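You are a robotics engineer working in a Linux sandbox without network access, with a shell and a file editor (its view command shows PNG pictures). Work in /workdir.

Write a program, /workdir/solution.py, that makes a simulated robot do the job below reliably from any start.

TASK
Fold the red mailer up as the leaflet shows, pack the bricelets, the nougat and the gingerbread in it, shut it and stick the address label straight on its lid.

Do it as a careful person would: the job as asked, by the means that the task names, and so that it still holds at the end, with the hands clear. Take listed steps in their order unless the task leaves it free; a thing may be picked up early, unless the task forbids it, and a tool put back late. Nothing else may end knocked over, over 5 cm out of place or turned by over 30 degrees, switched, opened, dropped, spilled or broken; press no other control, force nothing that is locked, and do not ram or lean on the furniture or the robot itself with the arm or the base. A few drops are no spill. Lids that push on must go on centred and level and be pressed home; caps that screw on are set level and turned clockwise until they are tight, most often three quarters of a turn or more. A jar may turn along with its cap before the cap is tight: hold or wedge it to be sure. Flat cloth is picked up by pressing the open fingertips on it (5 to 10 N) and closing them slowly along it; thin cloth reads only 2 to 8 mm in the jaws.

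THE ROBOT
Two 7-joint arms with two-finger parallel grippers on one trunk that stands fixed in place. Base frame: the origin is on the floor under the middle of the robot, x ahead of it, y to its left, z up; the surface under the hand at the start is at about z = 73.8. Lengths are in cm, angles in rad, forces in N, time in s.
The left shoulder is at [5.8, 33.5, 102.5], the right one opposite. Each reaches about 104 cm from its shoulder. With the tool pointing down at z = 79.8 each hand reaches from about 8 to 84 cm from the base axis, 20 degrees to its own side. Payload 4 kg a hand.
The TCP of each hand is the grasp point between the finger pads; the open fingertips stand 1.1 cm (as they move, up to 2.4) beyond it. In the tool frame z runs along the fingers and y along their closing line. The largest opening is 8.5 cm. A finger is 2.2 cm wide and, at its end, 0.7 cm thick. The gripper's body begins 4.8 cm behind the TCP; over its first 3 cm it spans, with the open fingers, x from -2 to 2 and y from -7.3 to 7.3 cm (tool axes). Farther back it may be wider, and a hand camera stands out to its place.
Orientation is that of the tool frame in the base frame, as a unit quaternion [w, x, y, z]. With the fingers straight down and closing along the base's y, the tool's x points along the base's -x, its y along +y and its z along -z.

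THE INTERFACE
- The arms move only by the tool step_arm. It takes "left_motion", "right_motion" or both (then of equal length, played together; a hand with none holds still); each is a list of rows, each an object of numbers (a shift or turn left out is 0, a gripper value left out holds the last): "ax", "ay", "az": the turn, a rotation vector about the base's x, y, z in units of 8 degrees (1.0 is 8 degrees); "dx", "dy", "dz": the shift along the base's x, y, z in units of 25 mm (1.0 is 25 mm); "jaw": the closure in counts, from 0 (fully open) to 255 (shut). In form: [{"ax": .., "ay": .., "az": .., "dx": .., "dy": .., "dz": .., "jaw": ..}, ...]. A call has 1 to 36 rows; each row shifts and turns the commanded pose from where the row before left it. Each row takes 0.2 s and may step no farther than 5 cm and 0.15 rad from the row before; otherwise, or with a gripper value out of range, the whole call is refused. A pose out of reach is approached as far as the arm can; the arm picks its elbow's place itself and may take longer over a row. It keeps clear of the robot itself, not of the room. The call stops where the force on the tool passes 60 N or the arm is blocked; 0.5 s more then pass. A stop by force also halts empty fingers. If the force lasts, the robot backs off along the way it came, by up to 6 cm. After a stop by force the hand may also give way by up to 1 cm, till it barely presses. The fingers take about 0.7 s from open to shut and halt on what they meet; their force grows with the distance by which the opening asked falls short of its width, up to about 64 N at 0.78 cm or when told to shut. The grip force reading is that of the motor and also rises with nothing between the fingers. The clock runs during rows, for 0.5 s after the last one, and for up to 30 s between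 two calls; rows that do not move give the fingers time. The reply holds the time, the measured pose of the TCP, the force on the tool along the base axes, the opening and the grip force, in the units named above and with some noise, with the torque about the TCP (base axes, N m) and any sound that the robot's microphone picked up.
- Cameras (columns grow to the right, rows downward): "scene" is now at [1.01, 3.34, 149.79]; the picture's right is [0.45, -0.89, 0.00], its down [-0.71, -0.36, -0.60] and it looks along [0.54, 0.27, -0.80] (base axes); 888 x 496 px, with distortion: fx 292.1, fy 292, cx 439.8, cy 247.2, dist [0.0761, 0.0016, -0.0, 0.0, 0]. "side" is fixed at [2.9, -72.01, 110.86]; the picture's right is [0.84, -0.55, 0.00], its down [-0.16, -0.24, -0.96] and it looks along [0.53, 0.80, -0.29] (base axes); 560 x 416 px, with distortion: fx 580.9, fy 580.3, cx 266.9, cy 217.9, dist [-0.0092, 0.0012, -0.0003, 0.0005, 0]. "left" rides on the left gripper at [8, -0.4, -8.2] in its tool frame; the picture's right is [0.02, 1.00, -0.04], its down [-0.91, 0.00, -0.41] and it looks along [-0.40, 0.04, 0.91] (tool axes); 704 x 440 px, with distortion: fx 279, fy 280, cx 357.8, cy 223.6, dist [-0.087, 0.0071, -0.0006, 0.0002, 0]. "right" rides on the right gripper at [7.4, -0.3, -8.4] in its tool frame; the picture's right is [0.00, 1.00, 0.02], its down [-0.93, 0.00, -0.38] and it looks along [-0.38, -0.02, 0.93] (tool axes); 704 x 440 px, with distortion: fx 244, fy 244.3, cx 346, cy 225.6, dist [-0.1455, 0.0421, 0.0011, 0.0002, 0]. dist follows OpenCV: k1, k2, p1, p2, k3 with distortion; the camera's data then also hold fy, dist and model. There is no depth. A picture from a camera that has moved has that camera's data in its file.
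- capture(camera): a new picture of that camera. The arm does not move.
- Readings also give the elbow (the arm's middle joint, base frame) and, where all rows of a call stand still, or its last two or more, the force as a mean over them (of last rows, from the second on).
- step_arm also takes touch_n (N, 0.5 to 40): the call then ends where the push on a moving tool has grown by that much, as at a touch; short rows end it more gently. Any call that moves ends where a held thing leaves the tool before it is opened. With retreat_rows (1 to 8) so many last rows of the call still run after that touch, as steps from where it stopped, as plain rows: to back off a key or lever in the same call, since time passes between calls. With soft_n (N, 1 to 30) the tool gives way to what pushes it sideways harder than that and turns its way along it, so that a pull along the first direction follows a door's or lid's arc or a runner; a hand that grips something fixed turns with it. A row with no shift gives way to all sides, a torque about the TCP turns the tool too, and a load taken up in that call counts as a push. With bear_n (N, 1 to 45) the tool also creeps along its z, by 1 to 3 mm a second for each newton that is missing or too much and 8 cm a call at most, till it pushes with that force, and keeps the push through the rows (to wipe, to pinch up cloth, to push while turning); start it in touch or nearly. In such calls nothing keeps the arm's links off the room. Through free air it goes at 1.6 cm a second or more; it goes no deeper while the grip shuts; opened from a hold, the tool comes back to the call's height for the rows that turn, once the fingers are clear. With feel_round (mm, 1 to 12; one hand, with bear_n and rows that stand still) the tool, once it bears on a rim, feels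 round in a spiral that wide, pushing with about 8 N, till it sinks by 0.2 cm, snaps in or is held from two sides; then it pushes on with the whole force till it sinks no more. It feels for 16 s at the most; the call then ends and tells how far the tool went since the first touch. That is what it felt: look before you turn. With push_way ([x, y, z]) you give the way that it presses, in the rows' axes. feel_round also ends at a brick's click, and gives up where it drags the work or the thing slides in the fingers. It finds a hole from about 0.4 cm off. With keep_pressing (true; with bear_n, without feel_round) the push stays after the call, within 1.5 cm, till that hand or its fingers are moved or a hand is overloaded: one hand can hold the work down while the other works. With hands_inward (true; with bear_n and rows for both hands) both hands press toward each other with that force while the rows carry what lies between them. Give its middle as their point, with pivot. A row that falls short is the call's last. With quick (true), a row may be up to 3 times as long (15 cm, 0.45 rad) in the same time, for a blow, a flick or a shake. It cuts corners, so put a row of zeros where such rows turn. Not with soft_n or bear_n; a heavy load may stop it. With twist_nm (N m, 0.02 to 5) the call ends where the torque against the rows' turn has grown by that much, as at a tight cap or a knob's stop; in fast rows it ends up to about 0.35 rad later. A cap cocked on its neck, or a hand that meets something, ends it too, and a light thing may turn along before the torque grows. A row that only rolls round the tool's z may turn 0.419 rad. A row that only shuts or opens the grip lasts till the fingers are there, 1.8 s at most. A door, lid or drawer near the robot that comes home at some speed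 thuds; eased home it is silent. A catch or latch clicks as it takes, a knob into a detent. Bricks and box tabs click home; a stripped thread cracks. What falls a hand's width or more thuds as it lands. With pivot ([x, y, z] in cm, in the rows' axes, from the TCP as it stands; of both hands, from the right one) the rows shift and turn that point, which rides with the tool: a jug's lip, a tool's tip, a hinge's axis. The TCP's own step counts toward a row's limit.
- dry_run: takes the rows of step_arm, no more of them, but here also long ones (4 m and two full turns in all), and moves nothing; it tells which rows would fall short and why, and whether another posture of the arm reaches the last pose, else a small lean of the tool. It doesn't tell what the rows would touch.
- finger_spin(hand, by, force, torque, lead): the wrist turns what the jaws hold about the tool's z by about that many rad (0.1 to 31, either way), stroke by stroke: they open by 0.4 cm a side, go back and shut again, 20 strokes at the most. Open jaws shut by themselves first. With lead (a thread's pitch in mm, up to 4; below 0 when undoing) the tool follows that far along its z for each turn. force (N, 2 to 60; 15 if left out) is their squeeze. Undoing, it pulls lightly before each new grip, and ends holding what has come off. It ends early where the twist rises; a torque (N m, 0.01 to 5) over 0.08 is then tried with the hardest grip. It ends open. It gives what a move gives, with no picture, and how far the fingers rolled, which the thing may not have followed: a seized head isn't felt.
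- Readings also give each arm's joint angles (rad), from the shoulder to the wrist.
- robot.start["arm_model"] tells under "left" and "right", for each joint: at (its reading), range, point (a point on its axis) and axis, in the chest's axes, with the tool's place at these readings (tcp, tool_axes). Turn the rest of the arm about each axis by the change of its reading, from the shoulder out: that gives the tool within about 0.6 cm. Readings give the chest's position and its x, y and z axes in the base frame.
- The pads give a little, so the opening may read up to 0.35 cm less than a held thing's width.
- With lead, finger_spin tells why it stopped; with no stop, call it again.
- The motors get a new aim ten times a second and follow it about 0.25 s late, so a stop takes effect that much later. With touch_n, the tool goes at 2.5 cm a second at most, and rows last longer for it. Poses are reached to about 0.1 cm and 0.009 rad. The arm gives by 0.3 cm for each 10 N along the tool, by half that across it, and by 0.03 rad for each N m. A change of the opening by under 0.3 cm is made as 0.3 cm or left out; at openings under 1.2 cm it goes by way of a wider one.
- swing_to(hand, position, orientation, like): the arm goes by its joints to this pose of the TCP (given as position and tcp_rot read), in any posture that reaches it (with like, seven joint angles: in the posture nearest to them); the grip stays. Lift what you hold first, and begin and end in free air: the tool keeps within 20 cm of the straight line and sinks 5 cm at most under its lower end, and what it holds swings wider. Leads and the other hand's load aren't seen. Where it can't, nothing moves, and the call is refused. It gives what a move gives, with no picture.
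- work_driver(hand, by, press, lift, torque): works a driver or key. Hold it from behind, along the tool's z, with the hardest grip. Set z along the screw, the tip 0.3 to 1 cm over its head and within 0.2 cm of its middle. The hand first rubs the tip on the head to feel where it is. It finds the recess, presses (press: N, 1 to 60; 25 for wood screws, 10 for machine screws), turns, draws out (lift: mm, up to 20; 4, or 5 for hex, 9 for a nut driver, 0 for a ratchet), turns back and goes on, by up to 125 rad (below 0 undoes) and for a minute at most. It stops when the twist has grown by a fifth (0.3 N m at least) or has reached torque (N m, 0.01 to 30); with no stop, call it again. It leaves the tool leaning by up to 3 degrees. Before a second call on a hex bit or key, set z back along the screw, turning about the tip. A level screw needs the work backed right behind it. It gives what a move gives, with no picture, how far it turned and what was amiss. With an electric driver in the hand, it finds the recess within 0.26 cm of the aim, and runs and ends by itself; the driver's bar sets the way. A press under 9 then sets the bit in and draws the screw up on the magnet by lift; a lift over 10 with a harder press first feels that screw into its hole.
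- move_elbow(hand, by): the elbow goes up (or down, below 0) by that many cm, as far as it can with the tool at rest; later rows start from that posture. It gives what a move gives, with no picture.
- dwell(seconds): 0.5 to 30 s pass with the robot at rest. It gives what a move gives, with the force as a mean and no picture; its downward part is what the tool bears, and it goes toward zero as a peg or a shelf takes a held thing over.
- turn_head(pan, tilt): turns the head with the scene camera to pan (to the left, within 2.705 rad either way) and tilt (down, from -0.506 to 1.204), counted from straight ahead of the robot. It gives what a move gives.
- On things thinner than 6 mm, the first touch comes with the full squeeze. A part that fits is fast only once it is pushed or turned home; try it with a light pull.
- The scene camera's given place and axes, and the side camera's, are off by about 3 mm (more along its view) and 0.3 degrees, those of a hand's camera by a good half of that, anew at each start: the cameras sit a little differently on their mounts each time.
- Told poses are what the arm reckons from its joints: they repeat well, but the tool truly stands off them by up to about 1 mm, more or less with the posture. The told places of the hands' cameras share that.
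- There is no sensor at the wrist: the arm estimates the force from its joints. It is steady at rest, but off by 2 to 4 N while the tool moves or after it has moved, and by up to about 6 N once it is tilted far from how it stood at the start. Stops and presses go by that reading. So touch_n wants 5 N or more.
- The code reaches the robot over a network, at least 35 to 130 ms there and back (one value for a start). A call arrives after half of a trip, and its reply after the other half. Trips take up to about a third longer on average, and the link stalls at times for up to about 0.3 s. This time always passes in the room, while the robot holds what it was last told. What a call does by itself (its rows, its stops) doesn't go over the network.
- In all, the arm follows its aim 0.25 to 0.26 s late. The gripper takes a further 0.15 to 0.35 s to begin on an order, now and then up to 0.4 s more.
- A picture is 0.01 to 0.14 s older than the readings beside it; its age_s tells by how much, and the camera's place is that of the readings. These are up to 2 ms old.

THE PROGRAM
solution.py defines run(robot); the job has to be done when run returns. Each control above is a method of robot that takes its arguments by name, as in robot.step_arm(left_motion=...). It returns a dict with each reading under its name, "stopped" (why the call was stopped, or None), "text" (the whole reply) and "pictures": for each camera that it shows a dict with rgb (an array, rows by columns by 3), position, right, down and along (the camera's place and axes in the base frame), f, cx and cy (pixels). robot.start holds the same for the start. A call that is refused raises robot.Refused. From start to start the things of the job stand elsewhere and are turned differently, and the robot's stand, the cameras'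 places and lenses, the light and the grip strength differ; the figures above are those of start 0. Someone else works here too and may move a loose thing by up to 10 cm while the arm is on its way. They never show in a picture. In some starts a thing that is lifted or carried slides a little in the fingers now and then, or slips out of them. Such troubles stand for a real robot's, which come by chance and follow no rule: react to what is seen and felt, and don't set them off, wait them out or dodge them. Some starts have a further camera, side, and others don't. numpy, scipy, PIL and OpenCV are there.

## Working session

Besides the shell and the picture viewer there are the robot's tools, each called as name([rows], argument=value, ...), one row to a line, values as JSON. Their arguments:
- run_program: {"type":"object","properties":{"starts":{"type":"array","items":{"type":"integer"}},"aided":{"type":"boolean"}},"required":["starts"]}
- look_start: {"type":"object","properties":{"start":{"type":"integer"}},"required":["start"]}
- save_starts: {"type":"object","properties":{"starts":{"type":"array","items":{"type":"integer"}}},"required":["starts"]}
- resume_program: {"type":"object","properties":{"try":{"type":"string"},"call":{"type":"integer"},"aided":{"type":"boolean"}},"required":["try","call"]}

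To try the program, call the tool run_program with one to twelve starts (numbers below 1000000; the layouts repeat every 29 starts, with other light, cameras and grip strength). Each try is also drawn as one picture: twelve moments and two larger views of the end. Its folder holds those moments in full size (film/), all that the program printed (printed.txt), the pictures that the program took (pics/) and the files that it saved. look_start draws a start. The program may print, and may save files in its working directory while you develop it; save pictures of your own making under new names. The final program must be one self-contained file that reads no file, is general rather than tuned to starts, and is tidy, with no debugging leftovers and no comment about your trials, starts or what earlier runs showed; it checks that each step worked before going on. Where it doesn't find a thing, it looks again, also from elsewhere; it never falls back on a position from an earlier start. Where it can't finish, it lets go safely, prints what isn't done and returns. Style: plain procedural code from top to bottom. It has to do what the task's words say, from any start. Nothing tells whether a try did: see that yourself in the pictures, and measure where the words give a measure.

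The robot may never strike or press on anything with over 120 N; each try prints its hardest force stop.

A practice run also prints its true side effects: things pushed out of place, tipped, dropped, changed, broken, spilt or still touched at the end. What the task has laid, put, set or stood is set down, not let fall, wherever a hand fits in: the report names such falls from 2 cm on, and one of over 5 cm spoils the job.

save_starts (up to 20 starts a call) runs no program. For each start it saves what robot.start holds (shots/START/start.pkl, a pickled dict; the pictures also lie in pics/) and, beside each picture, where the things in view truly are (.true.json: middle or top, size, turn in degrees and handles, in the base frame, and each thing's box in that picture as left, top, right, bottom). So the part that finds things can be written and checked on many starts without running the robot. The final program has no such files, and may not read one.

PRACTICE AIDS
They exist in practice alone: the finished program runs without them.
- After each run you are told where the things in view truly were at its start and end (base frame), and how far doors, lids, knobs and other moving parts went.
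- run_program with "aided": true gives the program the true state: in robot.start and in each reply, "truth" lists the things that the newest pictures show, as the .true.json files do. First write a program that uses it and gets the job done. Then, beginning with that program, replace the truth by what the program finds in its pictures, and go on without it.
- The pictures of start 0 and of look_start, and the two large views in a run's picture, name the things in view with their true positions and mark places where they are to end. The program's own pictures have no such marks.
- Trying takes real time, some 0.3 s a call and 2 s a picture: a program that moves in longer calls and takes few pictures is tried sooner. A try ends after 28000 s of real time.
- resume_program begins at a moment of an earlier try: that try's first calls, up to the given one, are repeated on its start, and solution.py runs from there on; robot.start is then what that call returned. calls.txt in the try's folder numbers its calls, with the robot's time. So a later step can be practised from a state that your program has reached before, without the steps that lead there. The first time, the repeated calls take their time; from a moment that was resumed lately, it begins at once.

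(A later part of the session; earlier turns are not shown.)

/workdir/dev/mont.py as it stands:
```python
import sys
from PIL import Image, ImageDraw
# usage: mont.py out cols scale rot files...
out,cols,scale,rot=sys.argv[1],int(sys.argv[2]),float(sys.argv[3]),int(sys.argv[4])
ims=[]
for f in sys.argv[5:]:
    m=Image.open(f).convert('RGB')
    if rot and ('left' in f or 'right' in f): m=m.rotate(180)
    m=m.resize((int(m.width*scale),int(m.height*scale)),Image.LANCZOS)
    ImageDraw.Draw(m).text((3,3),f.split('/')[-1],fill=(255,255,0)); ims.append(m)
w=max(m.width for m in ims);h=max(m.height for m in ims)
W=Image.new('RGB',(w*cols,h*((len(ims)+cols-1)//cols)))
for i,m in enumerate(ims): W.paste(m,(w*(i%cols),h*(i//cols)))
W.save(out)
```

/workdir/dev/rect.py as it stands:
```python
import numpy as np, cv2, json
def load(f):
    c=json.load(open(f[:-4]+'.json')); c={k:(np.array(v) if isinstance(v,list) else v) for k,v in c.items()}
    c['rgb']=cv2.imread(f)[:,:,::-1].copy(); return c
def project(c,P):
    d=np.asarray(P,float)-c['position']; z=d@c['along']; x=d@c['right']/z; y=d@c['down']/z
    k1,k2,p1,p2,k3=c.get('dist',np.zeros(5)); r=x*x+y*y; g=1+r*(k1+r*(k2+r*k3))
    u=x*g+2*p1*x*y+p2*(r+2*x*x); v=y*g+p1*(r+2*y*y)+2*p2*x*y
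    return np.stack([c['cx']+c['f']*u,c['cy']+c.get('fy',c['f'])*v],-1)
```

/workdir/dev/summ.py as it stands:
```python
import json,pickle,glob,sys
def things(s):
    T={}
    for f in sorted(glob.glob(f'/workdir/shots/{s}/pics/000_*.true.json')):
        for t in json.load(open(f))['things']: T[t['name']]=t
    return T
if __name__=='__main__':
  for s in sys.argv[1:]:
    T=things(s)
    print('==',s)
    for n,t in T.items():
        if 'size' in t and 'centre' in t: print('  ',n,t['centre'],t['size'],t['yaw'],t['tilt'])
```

View /workdir/v/b.png

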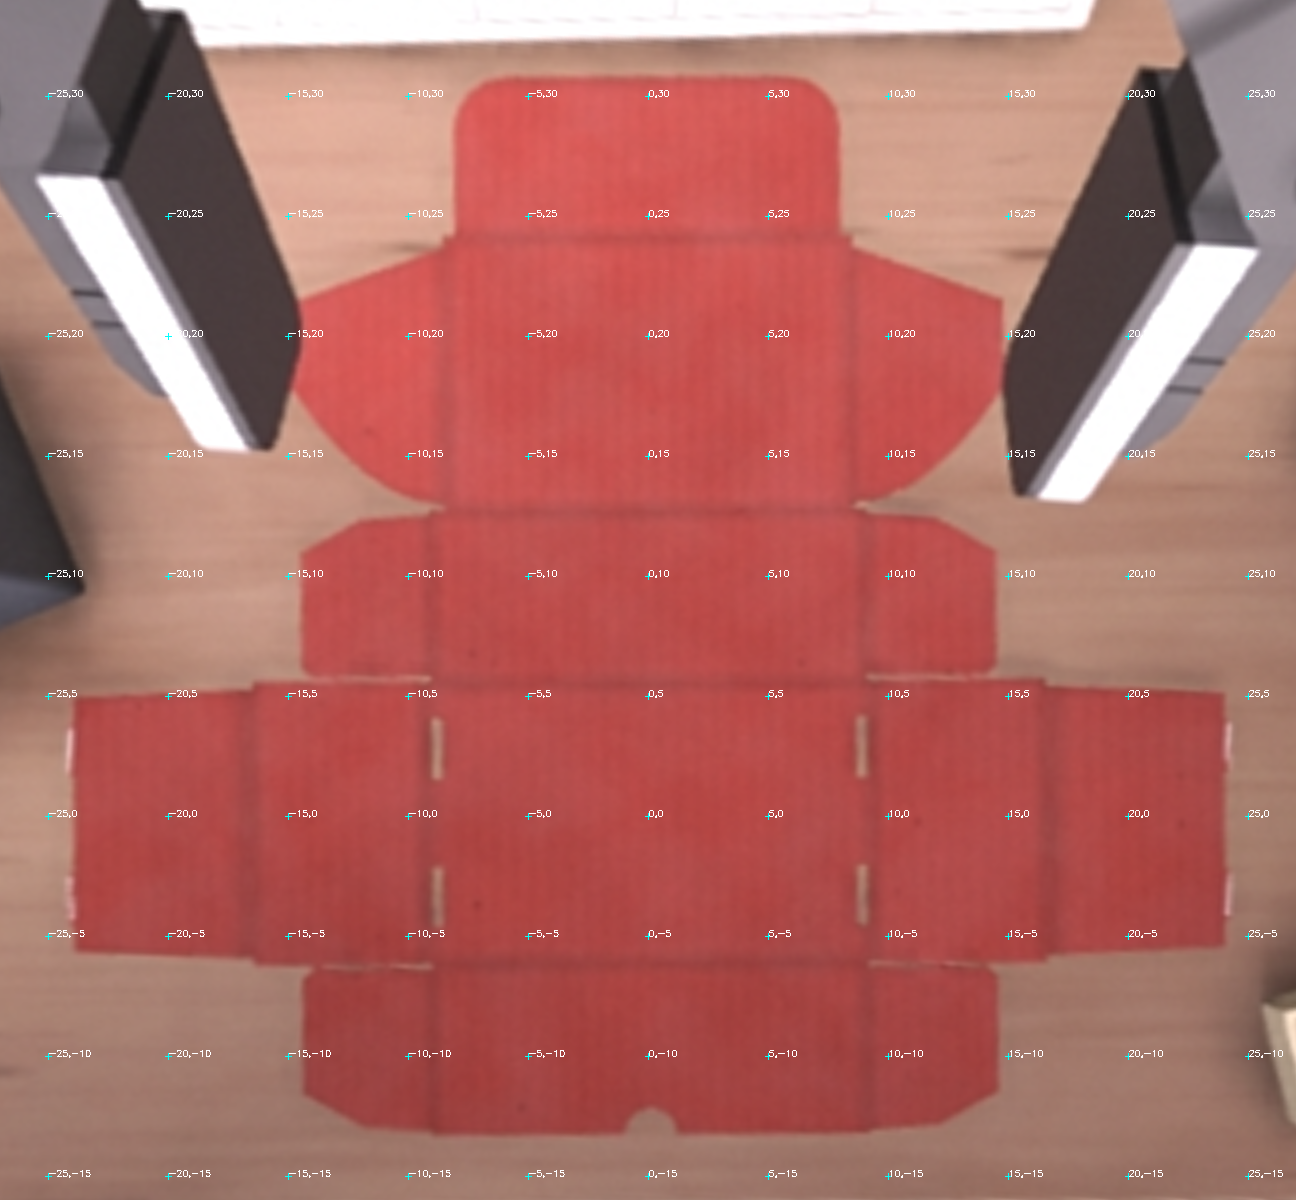

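View /workdir/v/a.png

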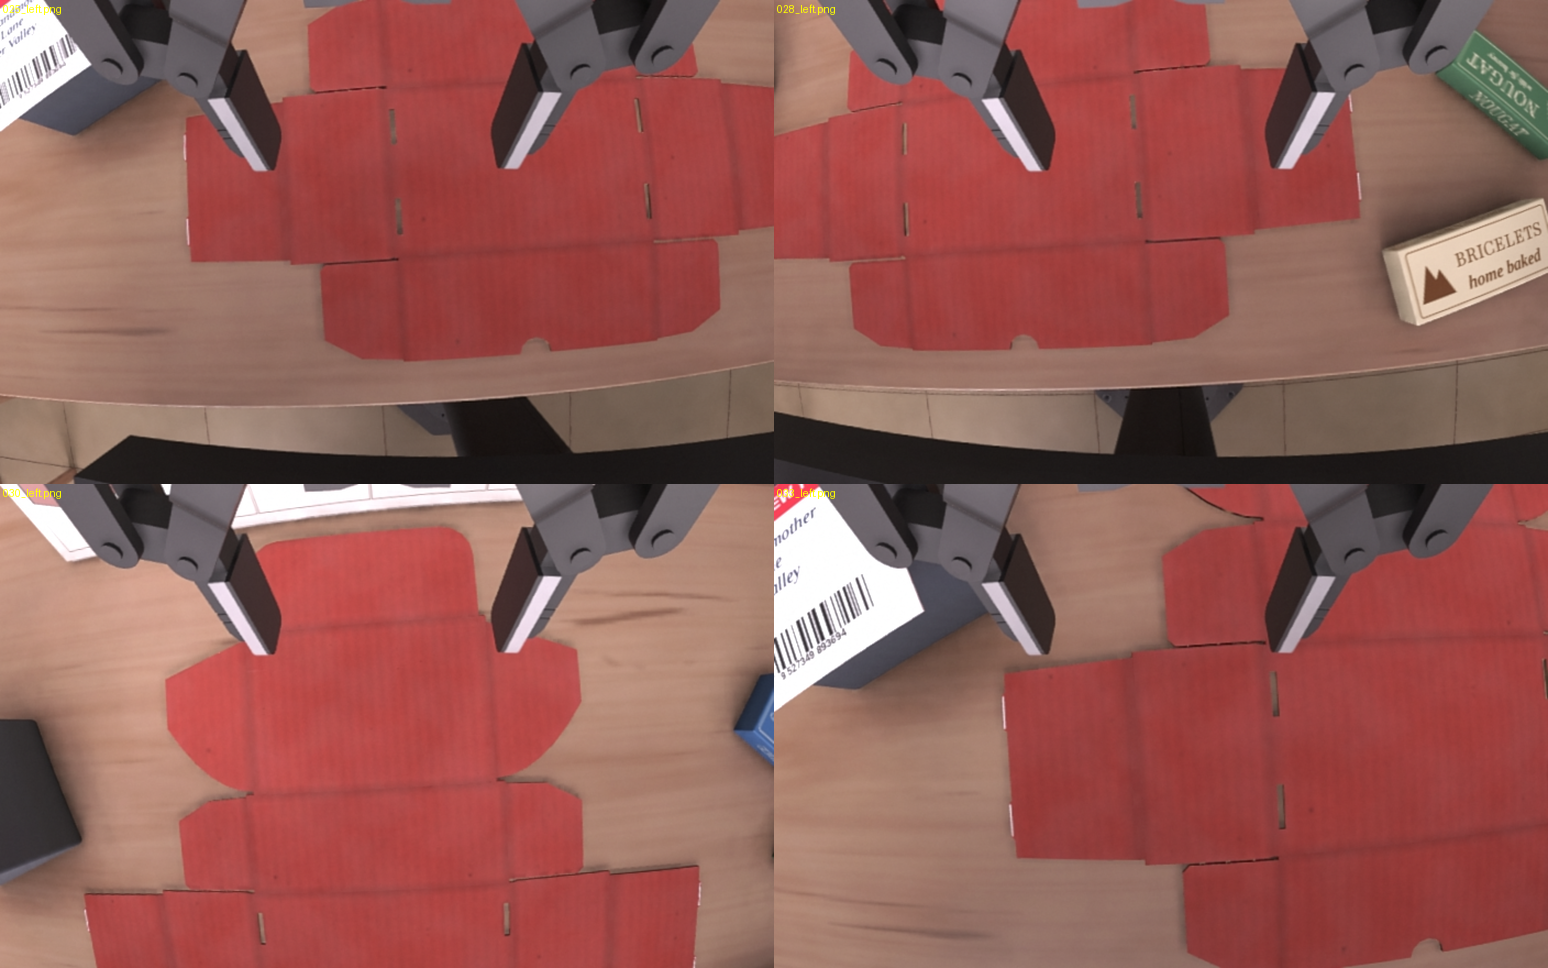

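```bash
cd /workdir
cat > dev/lib1.py <<'E'
import numpy as np, cv2, json, pickle
from scipy.spatial.transform import Rotation as Rot
np.set_printoptions(precision=2,suppress=True,linewidth=200)
S={}
UP=np.array([0,0,1.])
HANDS=('left','right')
def q2R(q): return Rot.from_quat([q[1],q[2],q[3],q[0]]).as_matrix()
def R2q(R):
    q=Rot.from_matrix(R).as_quat(); return [q[3],q[0],q[1],q[2]]
def unit(v):
    v=np.array(v,float); return v/np.linalg.norm(v)
def frame(z,x):
    z=unit(z); x=np.array(x,float); x=unit(x-z*(x@z)); return np.stack([x,np.cross(z,x),z],1)
def turn(axis,deg): return Rot.from_rotvec(unit(axis)*np.radians(deg)).as_matrix()
def sind(a): return np.sin(np.radians(a))
def cosd(a): return np.cos(np.radians(a))
def init(robot):
    S['robot']=robot; S['r']=dict(robot.start); S['T']={}
    if 'left_position' not in S['r']: note(robot.dwell(seconds=0.5))
    note(S['r'])
    S['cmd']={h:pose(h) for h in HANDS}
def note(r):
    S['r'].update(r)
    for t in r.get('truth',[]): S['T'][t['name'].replace('red mailer ','')]=dict(t,t=S['r']['t'])
    for l in r['text'].split('\n'):
        if 'sound' in l or 'click' in l or 'heard' in l: print('   SOUND',l)
    return r
def pose(h):
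    r=S['r']; return np.array(r[h+'_position'],float), q2R(r[h+'_tcp_rot'])
def force(h): return np.array(S['r'][h+'_contact_force'],float)
def tiplen(g): return 1.1+np.sqrt(5.75**2-(3.7-(8.54-g)/2)**2)-4.4
def rowof(a,b,jaw=None):
    d=(b[0]-a[0])/2.5; w=np.degrees(Rot.from_matrix(b[1]@a[1].T).as_rotvec())/8
    row=dict(dx=d[0],dy=d[1],dz=d[2],ax=w[0],ay=w[1],az=w[2])
    row={k:float(v) for k,v in row.items()}
    if jaw is not None: row['jaw']=float(jaw)
    return row
def move(paths,step=4.0,astep=0.13,jaw={},**kw):
    """paths: hand -> list of (p,R), equal lengths"""
    rows={h:[] for h in paths}; last={h:S['cmd'][h] for h in paths}
    for i in range(len(next(iter(paths.values())))):
        n=1; rv={}
        for h in paths:
            p,R=paths[h][i]; rv[h]=Rot.from_matrix(R@last[h][1].T).as_rotvec()
            n=max(n,int(np.ceil(np.linalg.norm(p-last[h][0])/step)),int(np.ceil(np.linalg.norm(rv[h])/astep)))
        for h in paths:
            p,R=paths[h][i]; p=np.array(p,float); p0,R0=last[h]
            rows[h]+=[rowof((p0,R0),(p0+(p-p0)/n,Rot.from_rotvec(rv[h]/n).as_matrix()@R0),jaw.get(h))]*n
            last[h]=(p,R)
    N=len(next(iter(rows.values())))
    for k in range(0,N,36):
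        r=note(S['robot'].step_arm(**{h+'_motion':rows[h][k:k+36] for h in rows},**kw))
        if r['stopped']:
            print('   stopped:',r['stopped'])
            for h in rows: S['cmd'][h]=pose(h)
            return r
    for h in rows: S['cmd'][h]=pose(h) if ('bear_n' in kw or 'soft_n' in kw) else last[h]
    return r
def go(h,p,R=None,jaw=None,**kw):
    return move({h:[(np.array(p,float),S['cmd'][h][1] if R is None else R)]},jaw={h:jaw},**kw)
def rel(h,d,**kw): return go(h,S['cmd'][h][0]+d,**kw)
def cap(c): return note(S['robot'].capture(camera=c))['pictures'][c]
def dwell(s=0.5): return note(S['robot'].dwell(seconds=s))
def setbox():
    t=S['T']['red mailer']; a=t['yaw']
    T=S['T']
    for n1,n2 in (('left inner wall','right inner wall'),):
        if n1 in T and n2 in T and T[n1]['t']==t['t']==T[n2]['t']:
            d=np.array(T[n2]['pivot'])-T[n1]['pivot']; a=np.degrees(np.arctan2(d[1],d[0]))
    S['o']=np.array([*t['centre'][:2],t['foot_top_z'][0]]); S['B']=turn(UP,a)
def W(u,v,w): return S['o']+S['B']@np.array([u,v,w],float)
def D(u,v,w): return S['B']@np.array([u,v,w],float)
def tipat(p,R,g=0): return (W(*p)-R[:,2]*tiplen(g),R)
def tip(h):
    p,R=pose(h); return S['B'].T@(p+R[:,2]*tiplen(S['r'][h+'_finger_gap'])-S['o'])
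def short(n): return ''.join(w[0] for w in n.split()) if ' ' in n else n
def st(tag='',hs=HANDS):
    T=S['T']; m=T['red mailer']; now=S['r']['t']
    print(f"{tag} t={now}",*[f"{h[0].upper()} {tip(h)} F{np.round(S['B'].T@force(h),1)}" for h in hs],'| box',np.round(S['B'].T@(np.array(m['centre'])-S['o']),1),m['yaw'],m['tilt'],' '.join(f"{short(n)}={t['now']:.0f}" for n,t in sorted(T.items()) if 'now' in t and abs(t['now'])>0.5 and t['t']==now))
E
cat dev/lib1.py > solution.py; cat >> solution.py <<'E'
def run(robot):
    init(robot); setbox()
    note(robot.turn_head(pan=0.15,tilt=1.1))
    RR=frame(D(-0.4,0,-1),D(0,-1,0)); RL=frame(-UP,D(0,-1,0))
    move({'right':[tipat((13,0,3),RR)],'left':[tipat((-5,-14.8,3),RL)]},jaw={'left':255,'right':255})
    cap('scene'); st('above')
    r=rel('right',-4*UP,touch_n=6,step=0.3); print(r['text']); st('touch')
    dwell(); st('dwell')
    rel('right',-0.3*UP); st('press')
    rel('right',0*UP); st('zero')
    rel('right',0*UP); st('zero')
    r=rel('left',-4*UP,touch_n=6,step=0.3); st('touch')
    for i in range(3): rel('left',-0.1*UP); st('down',['left'])
    for i in range(6): rel('left',0.1*UP); st('up',['left'])
    cap('left'); st('cap'); print([t['name'] for t in S['r']['truth']])
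    cap('side')
E
```

```text
(no output)
```

run_program(starts=[0], aided=true)

```text
start 0: the program ran to its end; ended at 23 s after 20 calls; force stops 0; side effects: gp box right side is still touched; picture: runs/004_start0/film.png
truly, at the start (base frame, cm): red mailer middle [41.3, 10.6, 73.9], turned -86.0 degrees; bricelets middle [34.7, -22.1, 74.6], turned -73.0 degrees; red mailer inside top [41.7, 10.7, 74.0], turned -86.0 degrees; nougat middle [46.8, -25.9, 74.6], turned 56.0 degrees; gingerbread middle [57.8, -21.2, 74.6], turned 56.0 degrees; address label middle [48.0, 40.5, 81.3], turned -64.0 degrees; red mailer left back ear middle [49.8, 22.9, 73.9], turned to 0.0 degrees (shut 90.0, open 0.0); red mailer left outer wall middle [40.4, 23.6, 73.9], turned to -0.0 degrees (shut 90.0, open 0.0); red mailer left wall top middle [40.2, 27.4, 73.9], turned to 0.0 degrees (shut 90.0, open 0.0); red mailer left lid wing middle [59.4, 23.1, 73.9], turned to 0.0 degrees (shut 90.0, open 0.0); red mailer left inner wall middle [40.0, 31.1, 73.9], turned to 0.0 degrees (shut 90.0, open 0.0); label feeder middle [51.4, 42.2, 77.5], turned -64.0 degrees; red mailer back wall middle [50.7, 11.2, 73.9], turned to -0.0 degrees (shut 90.0, open 0.0); red mailer right inner wall middle [42.6, -9.9, 73.9], turned to 0.0 degrees (shut 90.0, open 0.0); red mailer lid middle [60.0, 11.8, 73.9], turned to 0.0 degrees (shut 90.0, open 0.0); red mailer right wall top middle [42.4, -6.1, 73.9], turned to 0.0 degrees (shut 90.0, open 0.0)
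truly, at the end (base frame, cm): red mailer middle [41.3, 10.6, 73.9], turned -86.0 degrees; bricelets middle [34.7, -22.1, 74.6], turned -73.0 degrees; red mailer inside top [41.7, 10.7, 74.0], turned -86.0 degrees; nougat middle [46.8, -25.9, 74.6], turned 56.0 degrees; gingerbread middle [57.8, -21.2, 74.6], turned 56.0 degrees; address label middle [48.0, 40.5, 81.3], turned -64.0 degrees; red mailer right outer wall middle [42.1, -2.3, 73.9], turned to -0.0 degrees (shut 90.0, open 0.0); red mailer right wall top middle [42.4, -6.1, 73.9], turned to 0.1 degrees (shut 90.0, open 0.0); red mailer right inner wall middle [42.6, -9.9, 73.9], turned to -0.0 degrees (shut 90.0, open 0.0); red mailer front wall middle [31.9, 10.0, 73.9], turned to -0.0 degrees (shut 90.0, open 0.0); red mailer left front ear middle [31.3, 21.7, 73.9], turned to -0.0 degrees (shut 90.0, open 0.0); red mailer right back ear middle [51.3, -0.4, 73.9], turned to 0.0 degrees (shut 90.0, open 0.0); red mailer right front ear middle [32.8, -1.6, 73.9], turned to 0.0 degrees (shut 90.0, open 0.0); red mailer back wall middle [50.7, 11.3, 73.9], turned to -0.0 degrees (shut 90.0, open 0.0); red mailer left outer wall middle [40.5, 23.6, 73.9], turned to -0.0 degrees (shut 90.0, open 0.0); red mailer right lid wing middle [60.8, 0.7, 73.9], turned to 0.0 degrees (shut 90.0, open 0.0)
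truly, parts that move: red mailer left back ear turns from 90 (shut) to 0 (open) degrees: 0 at the start, 0 to 0 on the way, 0 at the end; red mailer left outer wall turns from 90 (shut) to 0 (open) degrees: -0 at the start, -0 to -0 on the way, -0 at the end; red mailer left wall top turns from 90 (shut) to 0 (open) degrees: 0 at the start, 0 to 0 on the way, 0 at the end; red mailer left lid wing turns from 90 (shut) to 0 (open) degrees: 0 at the start, 0 to 0 on the way, 0 at the end; red mailer left inner wall turns from 90 (shut) to 0 (open) degrees: 0 at the start, 0 to 0 on the way, 0 at the end; red mailer back wall turns from 90 (shut) to 0 (open) degrees: -0 at the start, -0 to -0 on the way, -0 at the end; red mailer right inner wall turns from 90 (shut) to 0 (open) degrees: 0 at the start, 0 to 0 on the way, -0 at the end; red mailer lid turns from 90 (shut) to 0 (open) degrees: 0 at the start, 0 to 0 on the way, 0 at the end
ts allow a turn about the tool's z of: [6.283, -1.396]
chest position: [0.0, -0.02, 102.48]
chest axes: [[1.0, 0.0, 0.0], [0.0, 1.0, 0.0], [0.0, 0.0, 1.0]]
head pan, tilt: [0.152, 1.1]
stopped in row 12 (right hand): the force on the tool changed by as much as was asked; the commanded pose now lies on the row's line, as far along as the tool got
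touch t=7.7 L [ -4.93 -14.72   3.04] F[-1.   0.2  0.6] R [13.03  0.1   0.26] F[0.2 0.3 1.8] | box [0.  0.  0.1] -86.0 0 
dwell t=8.8 L [ -4.93 -14.72   3.04] F[-1.1  0.2  1. ] R [13.03  0.1   0.26] F[-0.1  0.1  1.6] | box [0.  0.  0.1] -86.0 0 
press t=9.7 L [ -4.93 -14.72   3.04] F[-1.   0.3  0.8] R [13.01  0.12  0.21] F[0.4 0.2 5.5] | box [0.  0.  0.1] -86.0 0 
zero t=10.5 L [ -4.93 -14.72   3.04] F[-1.1  0.2  0.8] R [13.01  0.13  0.21] F[0.4 0.3 5.7] | box [0.  0.  0.1] -86.0 0 
zero t=11.3 L [ -4.93 -14.72   3.04] F[-0.9  0.3  0.8] R [13.01  0.13  0.21] F[0.4 0.2 5.6] | box [0.  0.  0.1] -86.0 0 
   stopped: stopped in row 13 (left hand): the force on the tool changed by as much as was asked; the commanded pose now lies on the row's line, as far along as the tool got
touch t=14.5 L [ -4.99 -14.75  -0.08] F[-0.6 -1.   2.3] R [13.02  0.13  0.26] F[-0.6  0.9  1.1] | box [0.  0.  0.1] -86.0 0 
down t=15.4 L [ -4.94 -14.73  -0.09] F[-0.4 -1.3  4.4] | box [0.  0.  0.1] -86.0 0 
down t=16.2 L [ -4.94 -14.73  -0.09] F[-0.8 -1.8  7.5] | box [0.  0.  0.1] -86.0 0 
down t=17.1 L [ -4.94 -14.73  -0.09] F[-1.3 -1.7 10.8] | box [0.  0.  0.1] -86.0 0 
up t=17.9 L [ -4.94 -14.73  -0.09] F[-1.  -1.4  7.8] | box [0.  0.  0.1] -86.0 0 
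up t=18.7 L [ -4.94 -14.73  -0.09] F[-0.3 -1.3  4.6] | box [0.  0.  0.1] -86.0 0 
up t=20.3 L [ -4.95 -14.8   -0.06] F[-0.  -0.7  0.9] | box [0.  0.  0.1] -86.0 0 
up t=21.1 L [ -4.93 -14.82   0.07] F[-0.3 -0.3  0.5] | box [0.  0.  0.1] -86.0 0 
up t=22.0 L [ -5.02 -14.85   0.17] F[-0.5 -0.4 -0.1] | box [0.  0.  0.1] -86.0 0 
up t=22.8 L [ -5.02 -14.84   0.29] F[-0.9  0.2  0.2] | box [0.  0.  0.1] -86.0 0 
cap t=22.8 L [ -5.02 -14.84   0.29] F[-0.9  0.2  0.2] R [13.02  0.13  0.26] F[-0.6  1.1  1. ] | box [0.  0.  0.1] -86.0 0 
['red mailer', 'bricelets', 'red mailer inside', 'nougat', 'gingerbread', 'address label', 'red mailer right outer wall', 'red mailer right wall top', 'red mailer right inner wall', 'red mailer front wall', 'red mailer left front ear', 'red mailer right back ear', 'red mailer right front ear', 'red mailer back wall', 'red mailer left outer wall', 'red mailer right lid wing']
```

```bash
cd /workdir
sed -i "s/print('   stopped:',r\['stopped'\])/print('   stopped:',r['stopped'][:70])/" dev/lib1.py
cat dev/lib1.py > solution.py; cat >> solution.py <<'E'
def run(robot):
    init(robot); setbox()
    note(robot.turn_head(pan=0.15,tilt=1.1))
    RR=frame(D(-0.4,0,-1),D(0,-1,0)); RL=frame(-UP,D(1,0,0))
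    move({'right':[tipat((19,0,3),RR)],'left':[tipat((-5,-14.3,3),RL)]},jaw={'left':255,'right':255})
    cap('left'); st('above')
    r=rel('left',-4*UP,touch_n=6,step=0.3); st('touch'); z0=tip('left')[2]
    go('left',*tipat((-5,-14.3,z0+0.04),RL))
    r=rel('right',-4*UP,touch_n=6,step=0.3); st('touch')
    rel('right',-0.6*UP); st('press')
    v=-14.0
    for i in range(10):
        v+=0.1; go('left',*tipat((-5,v,z0+0.04),RL)); st(f'in {v:.2f}')
        if force('left')@D(0,-1,0)>4: break
    for a in (1,2,4,6,9,12,16,20,25,30):
        go('left',*tipat((-5,v+7.1*(1-cosd(a)),z0+0.04+7.1*sind(a)),RL),step=0.2); st(f'a {a}',['left'])
    cap('side')
E
```

```text
(no output)
```

run_program(starts=[0], aided=true)

```text
start 0: the program ran to its end; ended at 29 s after 24 calls; force stops 0; side effects: gp box right inner is still touched; picture: runs/005_start0/film.png
truly, at the start (base frame, cm): red mailer middle [41.3, 10.6, 73.9], turned -86.0 degrees; bricelets middle [34.7, -22.1, 74.6], turned -73.0 degrees; red mailer inside top [41.7, 10.7, 74.0], turned -86.0 degrees; nougat middle [46.8, -25.9, 74.6], turned 56.0 degrees; gingerbread middle [57.8, -21.2, 74.6], turned 56.0 degrees; address label middle [48.0, 40.5, 81.3], turned -64.0 degrees; red mailer left back ear middle [49.8, 22.9, 73.9], turned to 0.0 degrees (shut 90.0, open 0.0); red mailer left outer wall middle [40.4, 23.6, 73.9], turned to -0.0 degrees (shut 90.0, open 0.0); red mailer left wall top middle [40.2, 27.4, 73.9], turned to 0.0 degrees (shut 90.0, open 0.0); red mailer left lid wing middle [59.4, 23.1, 73.9], turned to 0.0 degrees (shut 90.0, open 0.0); red mailer left inner wall middle [40.0, 31.1, 73.9], turned to 0.0 degrees (shut 90.0, open 0.0); label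 feeder middle [51.4, 42.2, 77.5], turned -64.0 degrees; red mailer back wall middle [50.7, 11.2, 73.9], turned to -0.0 degrees (shut 90.0, open 0.0); red mailer right inner wall middle [42.6, -9.9, 73.9], turned to 0.0 degrees (shut 90.0, open 0.0); red mailer lid middle [60.0, 11.8, 73.9], turned to 0.0 degrees (shut 90.0, open 0.0); red mailer right wall top middle [42.4, -6.1, 73.9], turned to 0.0 degrees (shut 90.0, open 0.0)
truly, at the end (base frame, cm): red mailer middle [41.3, 10.6, 73.9], turned -86.0 degrees; bricelets middle [34.7, -22.1, 74.6], turned -73.0 degrees; red mailer inside top [41.7, 10.7, 74.0], turned -86.0 degrees; nougat middle [46.8, -25.9, 74.6], turned 56.0 degrees; gingerbread middle [57.8, -21.2, 74.6], turned 56.0 degrees; address label middle [48.0, 40.5, 81.3], turned -64.0 degrees; red mailer right inner wall middle [42.6, -9.9, 73.9], turned to 0.1 degrees (shut 90.0, open 0.0); red mailer right wall top middle [42.4, -6.1, 73.9], turned to -0.1 degrees (shut 90.0, open 0.0); red mailer right outer wall middle [42.1, -2.3, 73.9], turned to -0.0 degrees (shut 90.0, open 0.0); red mailer front wall middle [31.9, 10.0, 73.9], turned to -0.0 degrees (shut 90.0, open 0.0); red mailer left front ear middle [31.3, 21.7, 73.9], turned to 0.0 degrees (shut 90.0, open 0.0); red mailer right back ear middle [51.3, -0.4, 73.9], turned to -0.0 degrees (shut 90.0, open 0.0); red mailer right front ear middle [32.8, -1.6, 73.9], turned to -0.0 degrees (shut 90.0, open 0.0); red mailer left outer wall middle [40.5, 23.6, 73.9], turned to -0.0 degrees (shut 90.0, open 0.0); red mailer left wall top middle [40.2, 27.4, 73.9], turned to 0.0 degrees (shut 90.0, open 0.0); red mailer left inner wall middle [40.0, 31.2, 73.9], turned to 0.0 degrees (shut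 90.0, open 0.0)
truly, parts that move: red mailer left back ear turns from 90 (shut) to 0 (open) degrees: 0 at the start, 0 to 0 on the way, 0 at the end; red mailer left outer wall turns from 90 (shut) to 0 (open) degrees: -0 at the start, -0 to -0 on the way, -0 at the end; red mailer left wall top turns from 90 (shut) to 0 (open) degrees: 0 at the start, 0 to 0 on the way, 0 at the end; red mailer left lid wing turns from 90 (shut) to 0 (open) degrees: 0 at the start, 0 to 0 on the way, 0 at the end; red mailer left inner wall turns from 90 (shut) to 0 (open) degrees: 0 at the start, 0 to 0 on the way, 0 at the end; red mailer back wall turns from 90 (shut) to 0 (open) degrees: -0 at the start, -0 to -0 on the way, -0 at the end; red mailer right inner wall turns from 90 (shut) to 0 (open) degrees: 0 at the start, 0 to 0.1 on the way, 0.1 at the end; red mailer lid turns from 90 (shut) to 0 (open) degrees: 0 at the start, 0 to 0 on the way, 0 at the end
above t=4.7 L [ -4.98 -14.25   2.94] F[-0.6  0.4  1. ] R [18.96 -0.07  3.  ] F[1.7 2.5 0.3] | box [0.  0.  0.1] -86.0 0 
   stopped: stopped in row 13 (left hand): the force on the tool changed by as muc
touch t=8.0 L [ -4.94 -14.25  -0.04] F[-0.9 -0.6  1.7] R [18.96 -0.07  3.  ] F[1.7 2.5 0.4] | box [0.  0.  0.1] -86.0 0 
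   stopped: stopped in row 12 (right hand): the force on the tool changed by as mu
touch t=11.9 L [ -5.04 -14.25  -0.07] F[-0.9 -0.5  1.8] R [18.96 -0.08  0.26] F[-0.8 -0.9  1.9] | box [0.  0.  0.1] -86.0 0 
press t=12.7 L [ -5.04 -14.26  -0.07] F[-1.  -0.5  1.8] R [18.96 -0.05  0.2 ] F[ 1.1 -2.5 13.1] | box [0.  0.  0.1] -86.0 0 
in -13.90 t=13.5 L [ -5.1  -13.81  -0.04] F[-0.2 -1.8  1.1] R [18.96 -0.05  0.19] F[ 1.2 -2.4 13.2] | box [0.  0.  0.1] -86.0 0 
in -13.80 t=14.5 L [ -5.03 -13.76  -0.02] F[-1.  -1.8  0.6] R [18.96 -0.05  0.19] F[ 1.2 -2.4 13.2] | box [0.  0.  0.1] -86.0 0 
in -13.70 t=15.3 L [ -5.04 -13.66  -0.04] F[-1.1 -1.8  0.5] R [18.96 -0.05  0.19] F[ 1.2 -2.3 13.2] | box [0.  0.  0.1] -86.0 0 
in -13.60 t=16.1 L [ -5.02 -13.6   -0.03] F[-1.4 -2.1  1.3] R [18.96 -0.04  0.19] F[ 1.2 -2.4 13.2] | box [0.  0.  0.1] -86.0 0 
in -13.50 t=17.1 L [ -5.02 -13.55  -0.01] F[-1.3 -3.3  4.5] R [18.96 -0.04  0.19] F[ 1.2 -2.3 13.1] | box [0.  0.  0.1] -86.0 0 
in -13.40 t=17.9 L [ -5.05 -13.41   0.1 ] F[-0.8 -4.4  5.4] R [18.96 -0.04  0.19] F[ 1.1 -2.3 13. ] | box [0.  0.  0.1] -86.0 0 
a 1 t=18.8 L [ -5.08 -13.34   0.12] F[-0.8 -2.7  1.9] | box [0.  0.  0.1] -86.0 0 
a 2 t=19.6 L [ -5.07 -13.35   0.13] F[-0.8 -2.5  1.1] | box [0.  0.  0.1] -86.0 0 
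a 4 t=20.6 L [ -5.09 -13.3    0.42] F[-0.4 -1.7 -0.3] | box [0.  0.  0.1] -86.0 0 
a 6 t=21.6 L [ -5.1  -13.36   0.68] F[-0.9 -0.8 -0.5] | box [0.  0.  0.1] -86.0 0 
a 9 t=22.7 L [ -5.04 -13.24   1.06] F[-1.  -0.5 -0.8] | box [0.  0.  0.1] -86.0 0 
a 12 t=23.7 L [ -5.03 -13.18   1.42] F[0.1 0.6 0.3] | box [0.  0.  0.1] -86.0 0 
a 16 t=25.0 L [ -5.03 -13.06   1.92] F[0.4 0.8 0.2] | box [0.  0.  0.1] -86.0 0 
a 20 t=26.2 L [ -5.   -12.94   2.33] F[-0.4 -0.2 -0.4] | box [0.  0.  0.1] -86.0 0 
a 25 t=27.6 L [ -5.08 -12.67   2.91] F[-1.2 -0.9 -1.2] | box [0.  0.  0.1] -86.0 0 
a 30 t=29.1 L [ -5.06 -12.41   3.45] F[-1.6 -0.3 -1.2] | box [0.  0.  0.1] -86.0 0
```

```bash
cd /workdir; cat runs/005_start0/printed.txt
```

```text
above t=4.7 L [ -4.98 -14.25   2.94] F[-0.6  0.4  1. ] R [18.96 -0.07  3.  ] F[1.7 2.5 0.3] | box [0.  0.  0.1] -86.0 0 
   stopped: stopped in row 13 (left hand): the force on the tool changed by as muc
touch t=8.0 L [ -4.94 -14.25  -0.04] F[-0.9 -0.6  1.7] R [18.96 -0.07  3.  ] F[1.7 2.5 0.4] | box [0.  0.  0.1] -86.0 0 
   stopped: stopped in row 12 (right hand): the force on the tool changed by as mu
touch t=11.9 L [ -5.04 -14.25  -0.07] F[-0.9 -0.5  1.8] R [18.96 -0.08  0.26] F[-0.8 -0.9  1.9] | box [0.  0.  0.1] -86.0 0 
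press t=12.7 L [ -5.04 -14.26  -0.07] F[-1.  -0.5  1.8] R [18.96 -0.05  0.2 ] F[ 1.1 -2.5 13.1] | box [0.  0.  0.1] -86.0 0 
in -13.90 t=13.5 L [ -5.1  -13.81  -0.04] F[-0.2 -1.8  1.1] R [18.96 -0.05  0.19] F[ 1.2 -2.4 13.2] | box [0.  0.  0.1] -86.0 0 
in -13.80 t=14.5 L [ -5.03 -13.76  -0.02] F[-1.  -1.8  0.6] R [18.96 -0.05  0.19] F[ 1.2 -2.4 13.2] | box [0.  0.  0.1] -86.0 0 
in -13.70 t=15.3 L [ -5.04 -13.66  -0.04] F[-1.1 -1.8  0.5] R [18.96 -0.05  0.19] F[ 1.2 -2.3 13.2] | box [0.  0.  0.1] -86.0 0 
in -13.60 t=16.1 L [ -5.02 -13.6   -0.03] F[-1.4 -2.1  1.3] R [18.96 -0.04  0.19] F[ 1.2 -2.4 13.2] | box [0.  0.  0.1] -86.0 0 
in -13.50 t=17.1 L [ -5.02 -13.55  -0.01] F[-1.3 -3.3  4.5] R [18.96 -0.04  0.19] F[ 1.2 -2.3 13.1] | box [0.  0.  0.1] -86.0 0 
in -13.40 t=17.9 L [ -5.05 -13.41   0.1 ] F[-0.8 -4.4  5.4] R [18.96 -0.04  0.19] F[ 1.1 -2.3 13. ] | box [0.  0.  0.1] -86.0 0 
a 1 t=18.8 L [ -5.08 -13.34   0.12] F[-0.8 -2.7  1.9] | box [0.  0.  0.1] -86.0 0 
a 2 t=19.6 L [ -5.07 -13.35   0.13] F[-0.8 -2.5  1.1] | box [0.  0.  0.1] -86.0 0 
a 4 t=20.6 L [ -5.09 -13.3    0.42] F[-0.4 -1.7 -0.3] | box [0.  0.  0.1] -86.0 0 
a 6 t=21.6 L [ -5.1  -13.36   0.68] F[-0.9 -0.8 -0.5] | box [0.  0.  0.1] -86.0 0 
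a 9 t=22.7 L [ -5.04 -13.24   1.06] F[-1.  -0.5 -0.8] | box [0.  0.  0.1] -86.0 0 
a 12 t=23.7 L [ -5.03 -13.18   1.42] F[0.1 0.6 0.3] | box [0.  0.  0.1] -86.0 0 
a 16 t=25.0 L [ -5.03 -13.06   1.92] F[0.4 0.8 0.2] | box [0.  0.  0.1] -86.0 0 
a 20 t=26.2 L [ -5.   -12.94   2.33] F[-0.4 -0.2 -0.4] | box [0.  0.  0.1] -86.0 0 
a 25 t=27.6 L [ -5.08 -12.67   2.91] F[-1.2 -0.9 -1.2] | box [0.  0.  0.1] -86.0 0 
a 30 t=29.1 L [ -5.06 -12.41   3.45] F[-1.6 -0.3 -1.2] | box [0.  0.  0.1] -86.0 0 
```

```bash
cd /workdir; cat >> dev/lib1.py <<'E'
import builtins
def print(*a):
    with open('log.txt','a') as f: builtins.print(*a,file=f)
E
cat > dev/L <<'E'
#!/bin/bash
ls -d /workdir/runs/* | tail -${1:-1} | head -1
E
chmod +x dev/L
cat dev/lib1.py > solution.py; cat >> solution.py <<'E'
def run(robot):
    init(robot); setbox()
    note(robot.turn_head(pan=0.15,tilt=1.1))
    RL=frame(-UP,D(0,-1,0))
    RC=frame(D(-1,0,0.4),UP)
    RC=frame(D(-1,0,-0.15),-UP)
    go('left',*tipat((0,0,22),RL,8.5))
    go('right',*tipat((22,0,25),frame(-UP,D(-1,0,0)),8.5))
    RC=frame(D(-1,0,-0.1),UP)
    go('right',*tipat((20,0,18),RC,8.5))
    go('left',*tipat((0,4.3,25),frame(-UP,D(1,0,0)),8.5))
    go('right',*tipat((2,0,18),RC,8.5)); st('c'); cap('right')
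    go('left',*tipat((0,0,24),frame(-UP,D(1,0,0))),jaw=255); dwell(1); cap('right')
    go('left',*tipat((0,0,24),RL),jaw=255); cap('right')
    go('right',*tipat((14,0,28),RC,8.5)); cap('right')
    go('left',*tipat((0,0,24),frame(-UP,D(1,0,0))),jaw=255); cap('right')
    go('left',*tipat((0,0,24),frame(-UP,D(1,0,0))),jaw=0); cap('right'); cap('side')
    print(S['r']['text'])
E
```

```text
(no output)
```

run_program(starts=[0], aided=true)

```text
start 0: the program ran to its end; ended at 28 s after 19 calls; force stops 0; side effects: none; picture: runs/006_start0/film.png
truly, at the start (base frame, cm): red mailer middle [41.3, 10.6, 73.9], turned -86.0 degrees; bricelets middle [34.7, -22.1, 74.6], turned -73.0 degrees; red mailer inside top [41.7, 10.7, 74.0], turned -86.0 degrees; nougat middle [46.8, -25.9, 74.6], turned 56.0 degrees; gingerbread middle [57.8, -21.2, 74.6], turned 56.0 degrees; address label middle [48.0, 40.5, 81.3], turned -64.0 degrees; red mailer left back ear middle [49.8, 22.9, 73.9], turned to 0.0 degrees (shut 90.0, open 0.0); red mailer left outer wall middle [40.4, 23.6, 73.9], turned to -0.0 degrees (shut 90.0, open 0.0); red mailer left wall top middle [40.2, 27.4, 73.9], turned to 0.0 degrees (shut 90.0, open 0.0); red mailer left lid wing middle [59.4, 23.1, 73.9], turned to 0.0 degrees (shut 90.0, open 0.0); red mailer left inner wall middle [40.0, 31.1, 73.9], turned to 0.0 degrees (shut 90.0, open 0.0); label feeder middle [51.4, 42.2, 77.5], turned -64.0 degrees; red mailer back wall middle [50.7, 11.2, 73.9], turned to -0.0 degrees (shut 90.0, open 0.0); red mailer right inner wall middle [42.6, -9.9, 73.9], turned to 0.0 degrees (shut 90.0, open 0.0); red mailer lid middle [60.0, 11.8, 73.9], turned to 0.0 degrees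 (shut 90.0, open 0.0); red mailer right wall top middle [42.4, -6.1, 73.9], turned to 0.0 degrees (shut 90.0, open 0.0)
truly, at the end (base frame, cm): red mailer middle [41.3, 10.6, 73.9], turned -86.0 degrees; bricelets middle [34.7, -22.1, 74.6], turned -73.0 degrees; red mailer inside top [41.7, 10.7, 74.0], turned -86.0 degrees; nougat middle [46.8, -25.9, 74.6], turned 56.0 degrees; gingerbread middle [57.8, -21.2, 74.6], turned 56.0 degrees; address label middle [48.0, 40.5, 81.3], turned -64.0 degrees; red mailer back wall middle [50.7, 11.2, 73.9], turned to -0.0 degrees (shut 90.0, open 0.0); red mailer front wall middle [31.9, 10.0, 73.9], turned to 0.0 degrees (shut 90.0, open 0.0); red mailer right wall top middle [42.4, -6.1, 73.9], turned to 0.0 degrees (shut 90.0, open 0.0); red mailer right outer wall middle [42.1, -2.3, 73.9], turned to -0.0 degrees (shut 90.0, open 0.0); red mailer right inner wall middle [42.6, -9.9, 73.9], turned to 0.0 degrees (shut 90.0, open 0.0); red mailer left outer wall middle [40.4, 23.6, 73.9], turned to -0.0 degrees (shut 90.0, open 0.0); red mailer right back ear middle [51.3, -0.5, 73.9], turned to 0.0 degrees (shut 90.0, open 0.0); red mailer right front ear middle [32.8, -1.6, 73.9], turned to -0.0 degrees (shut 90.0, open 0.0); red mailer left back ear middle [49.8, 22.9, 73.9], turned to 0.0 degrees (shut 90.0, open 0.0); red mailer left front ear middle [31.3, 21.7, 73.9], turned to -0.0 degrees (shut 90.0, open 0.0)
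truly, parts that move: red mailer left back ear turns from 90 (shut) to 0 (open) degrees: 0 at the start, 0 to 0 on the way, 0 at the end; red mailer left outer wall turns from 90 (shut) to 0 (open) degrees: -0 at the start, -0 to -0 on the way, -0 at the end; red mailer left wall top turns from 90 (shut) to 0 (open) degrees: 0 at the start, 0 to 0 on the way, 0 at the end; red mailer left lid wing turns from 90 (shut) to 0 (open) degrees: 0 at the start, 0 to 0 on the way, 0 at the end; red mailer left inner wall turns from 90 (shut) to 0 (open) degrees: 0 at the start, 0 to 0 on the way, 0 at the end; red mailer back wall turns from 90 (shut) to 0 (open) degrees: -0 at the start, -0 to -0 on the way, -0 at the end; red mailer right inner wall turns from 90 (shut) to 0 (open) degrees: 0 at the start, 0 to 0 on the way, 0 at the end; red mailer lid turns from 90 (shut) to 0 (open) degrees: 0 at the start, 0 to 0 on the way, 0 at the end
```

```bash
cd /workdir; R=$(dev/L); head -5 $R/log.txt; python3 dev/mont.py v/a.png 2 1.2 0 $(ls $R/pics/*right.png | tail -n +2)
```

```text
c t=13.9 L [ 0.03  4.32 25.04] F[ 0.1 -1.  -1.4] R [ 2.06 -0.05 17.99] F[0.2 1.1 0. ] | box [0.  0.  0.1] -86.0 0 
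taken
```

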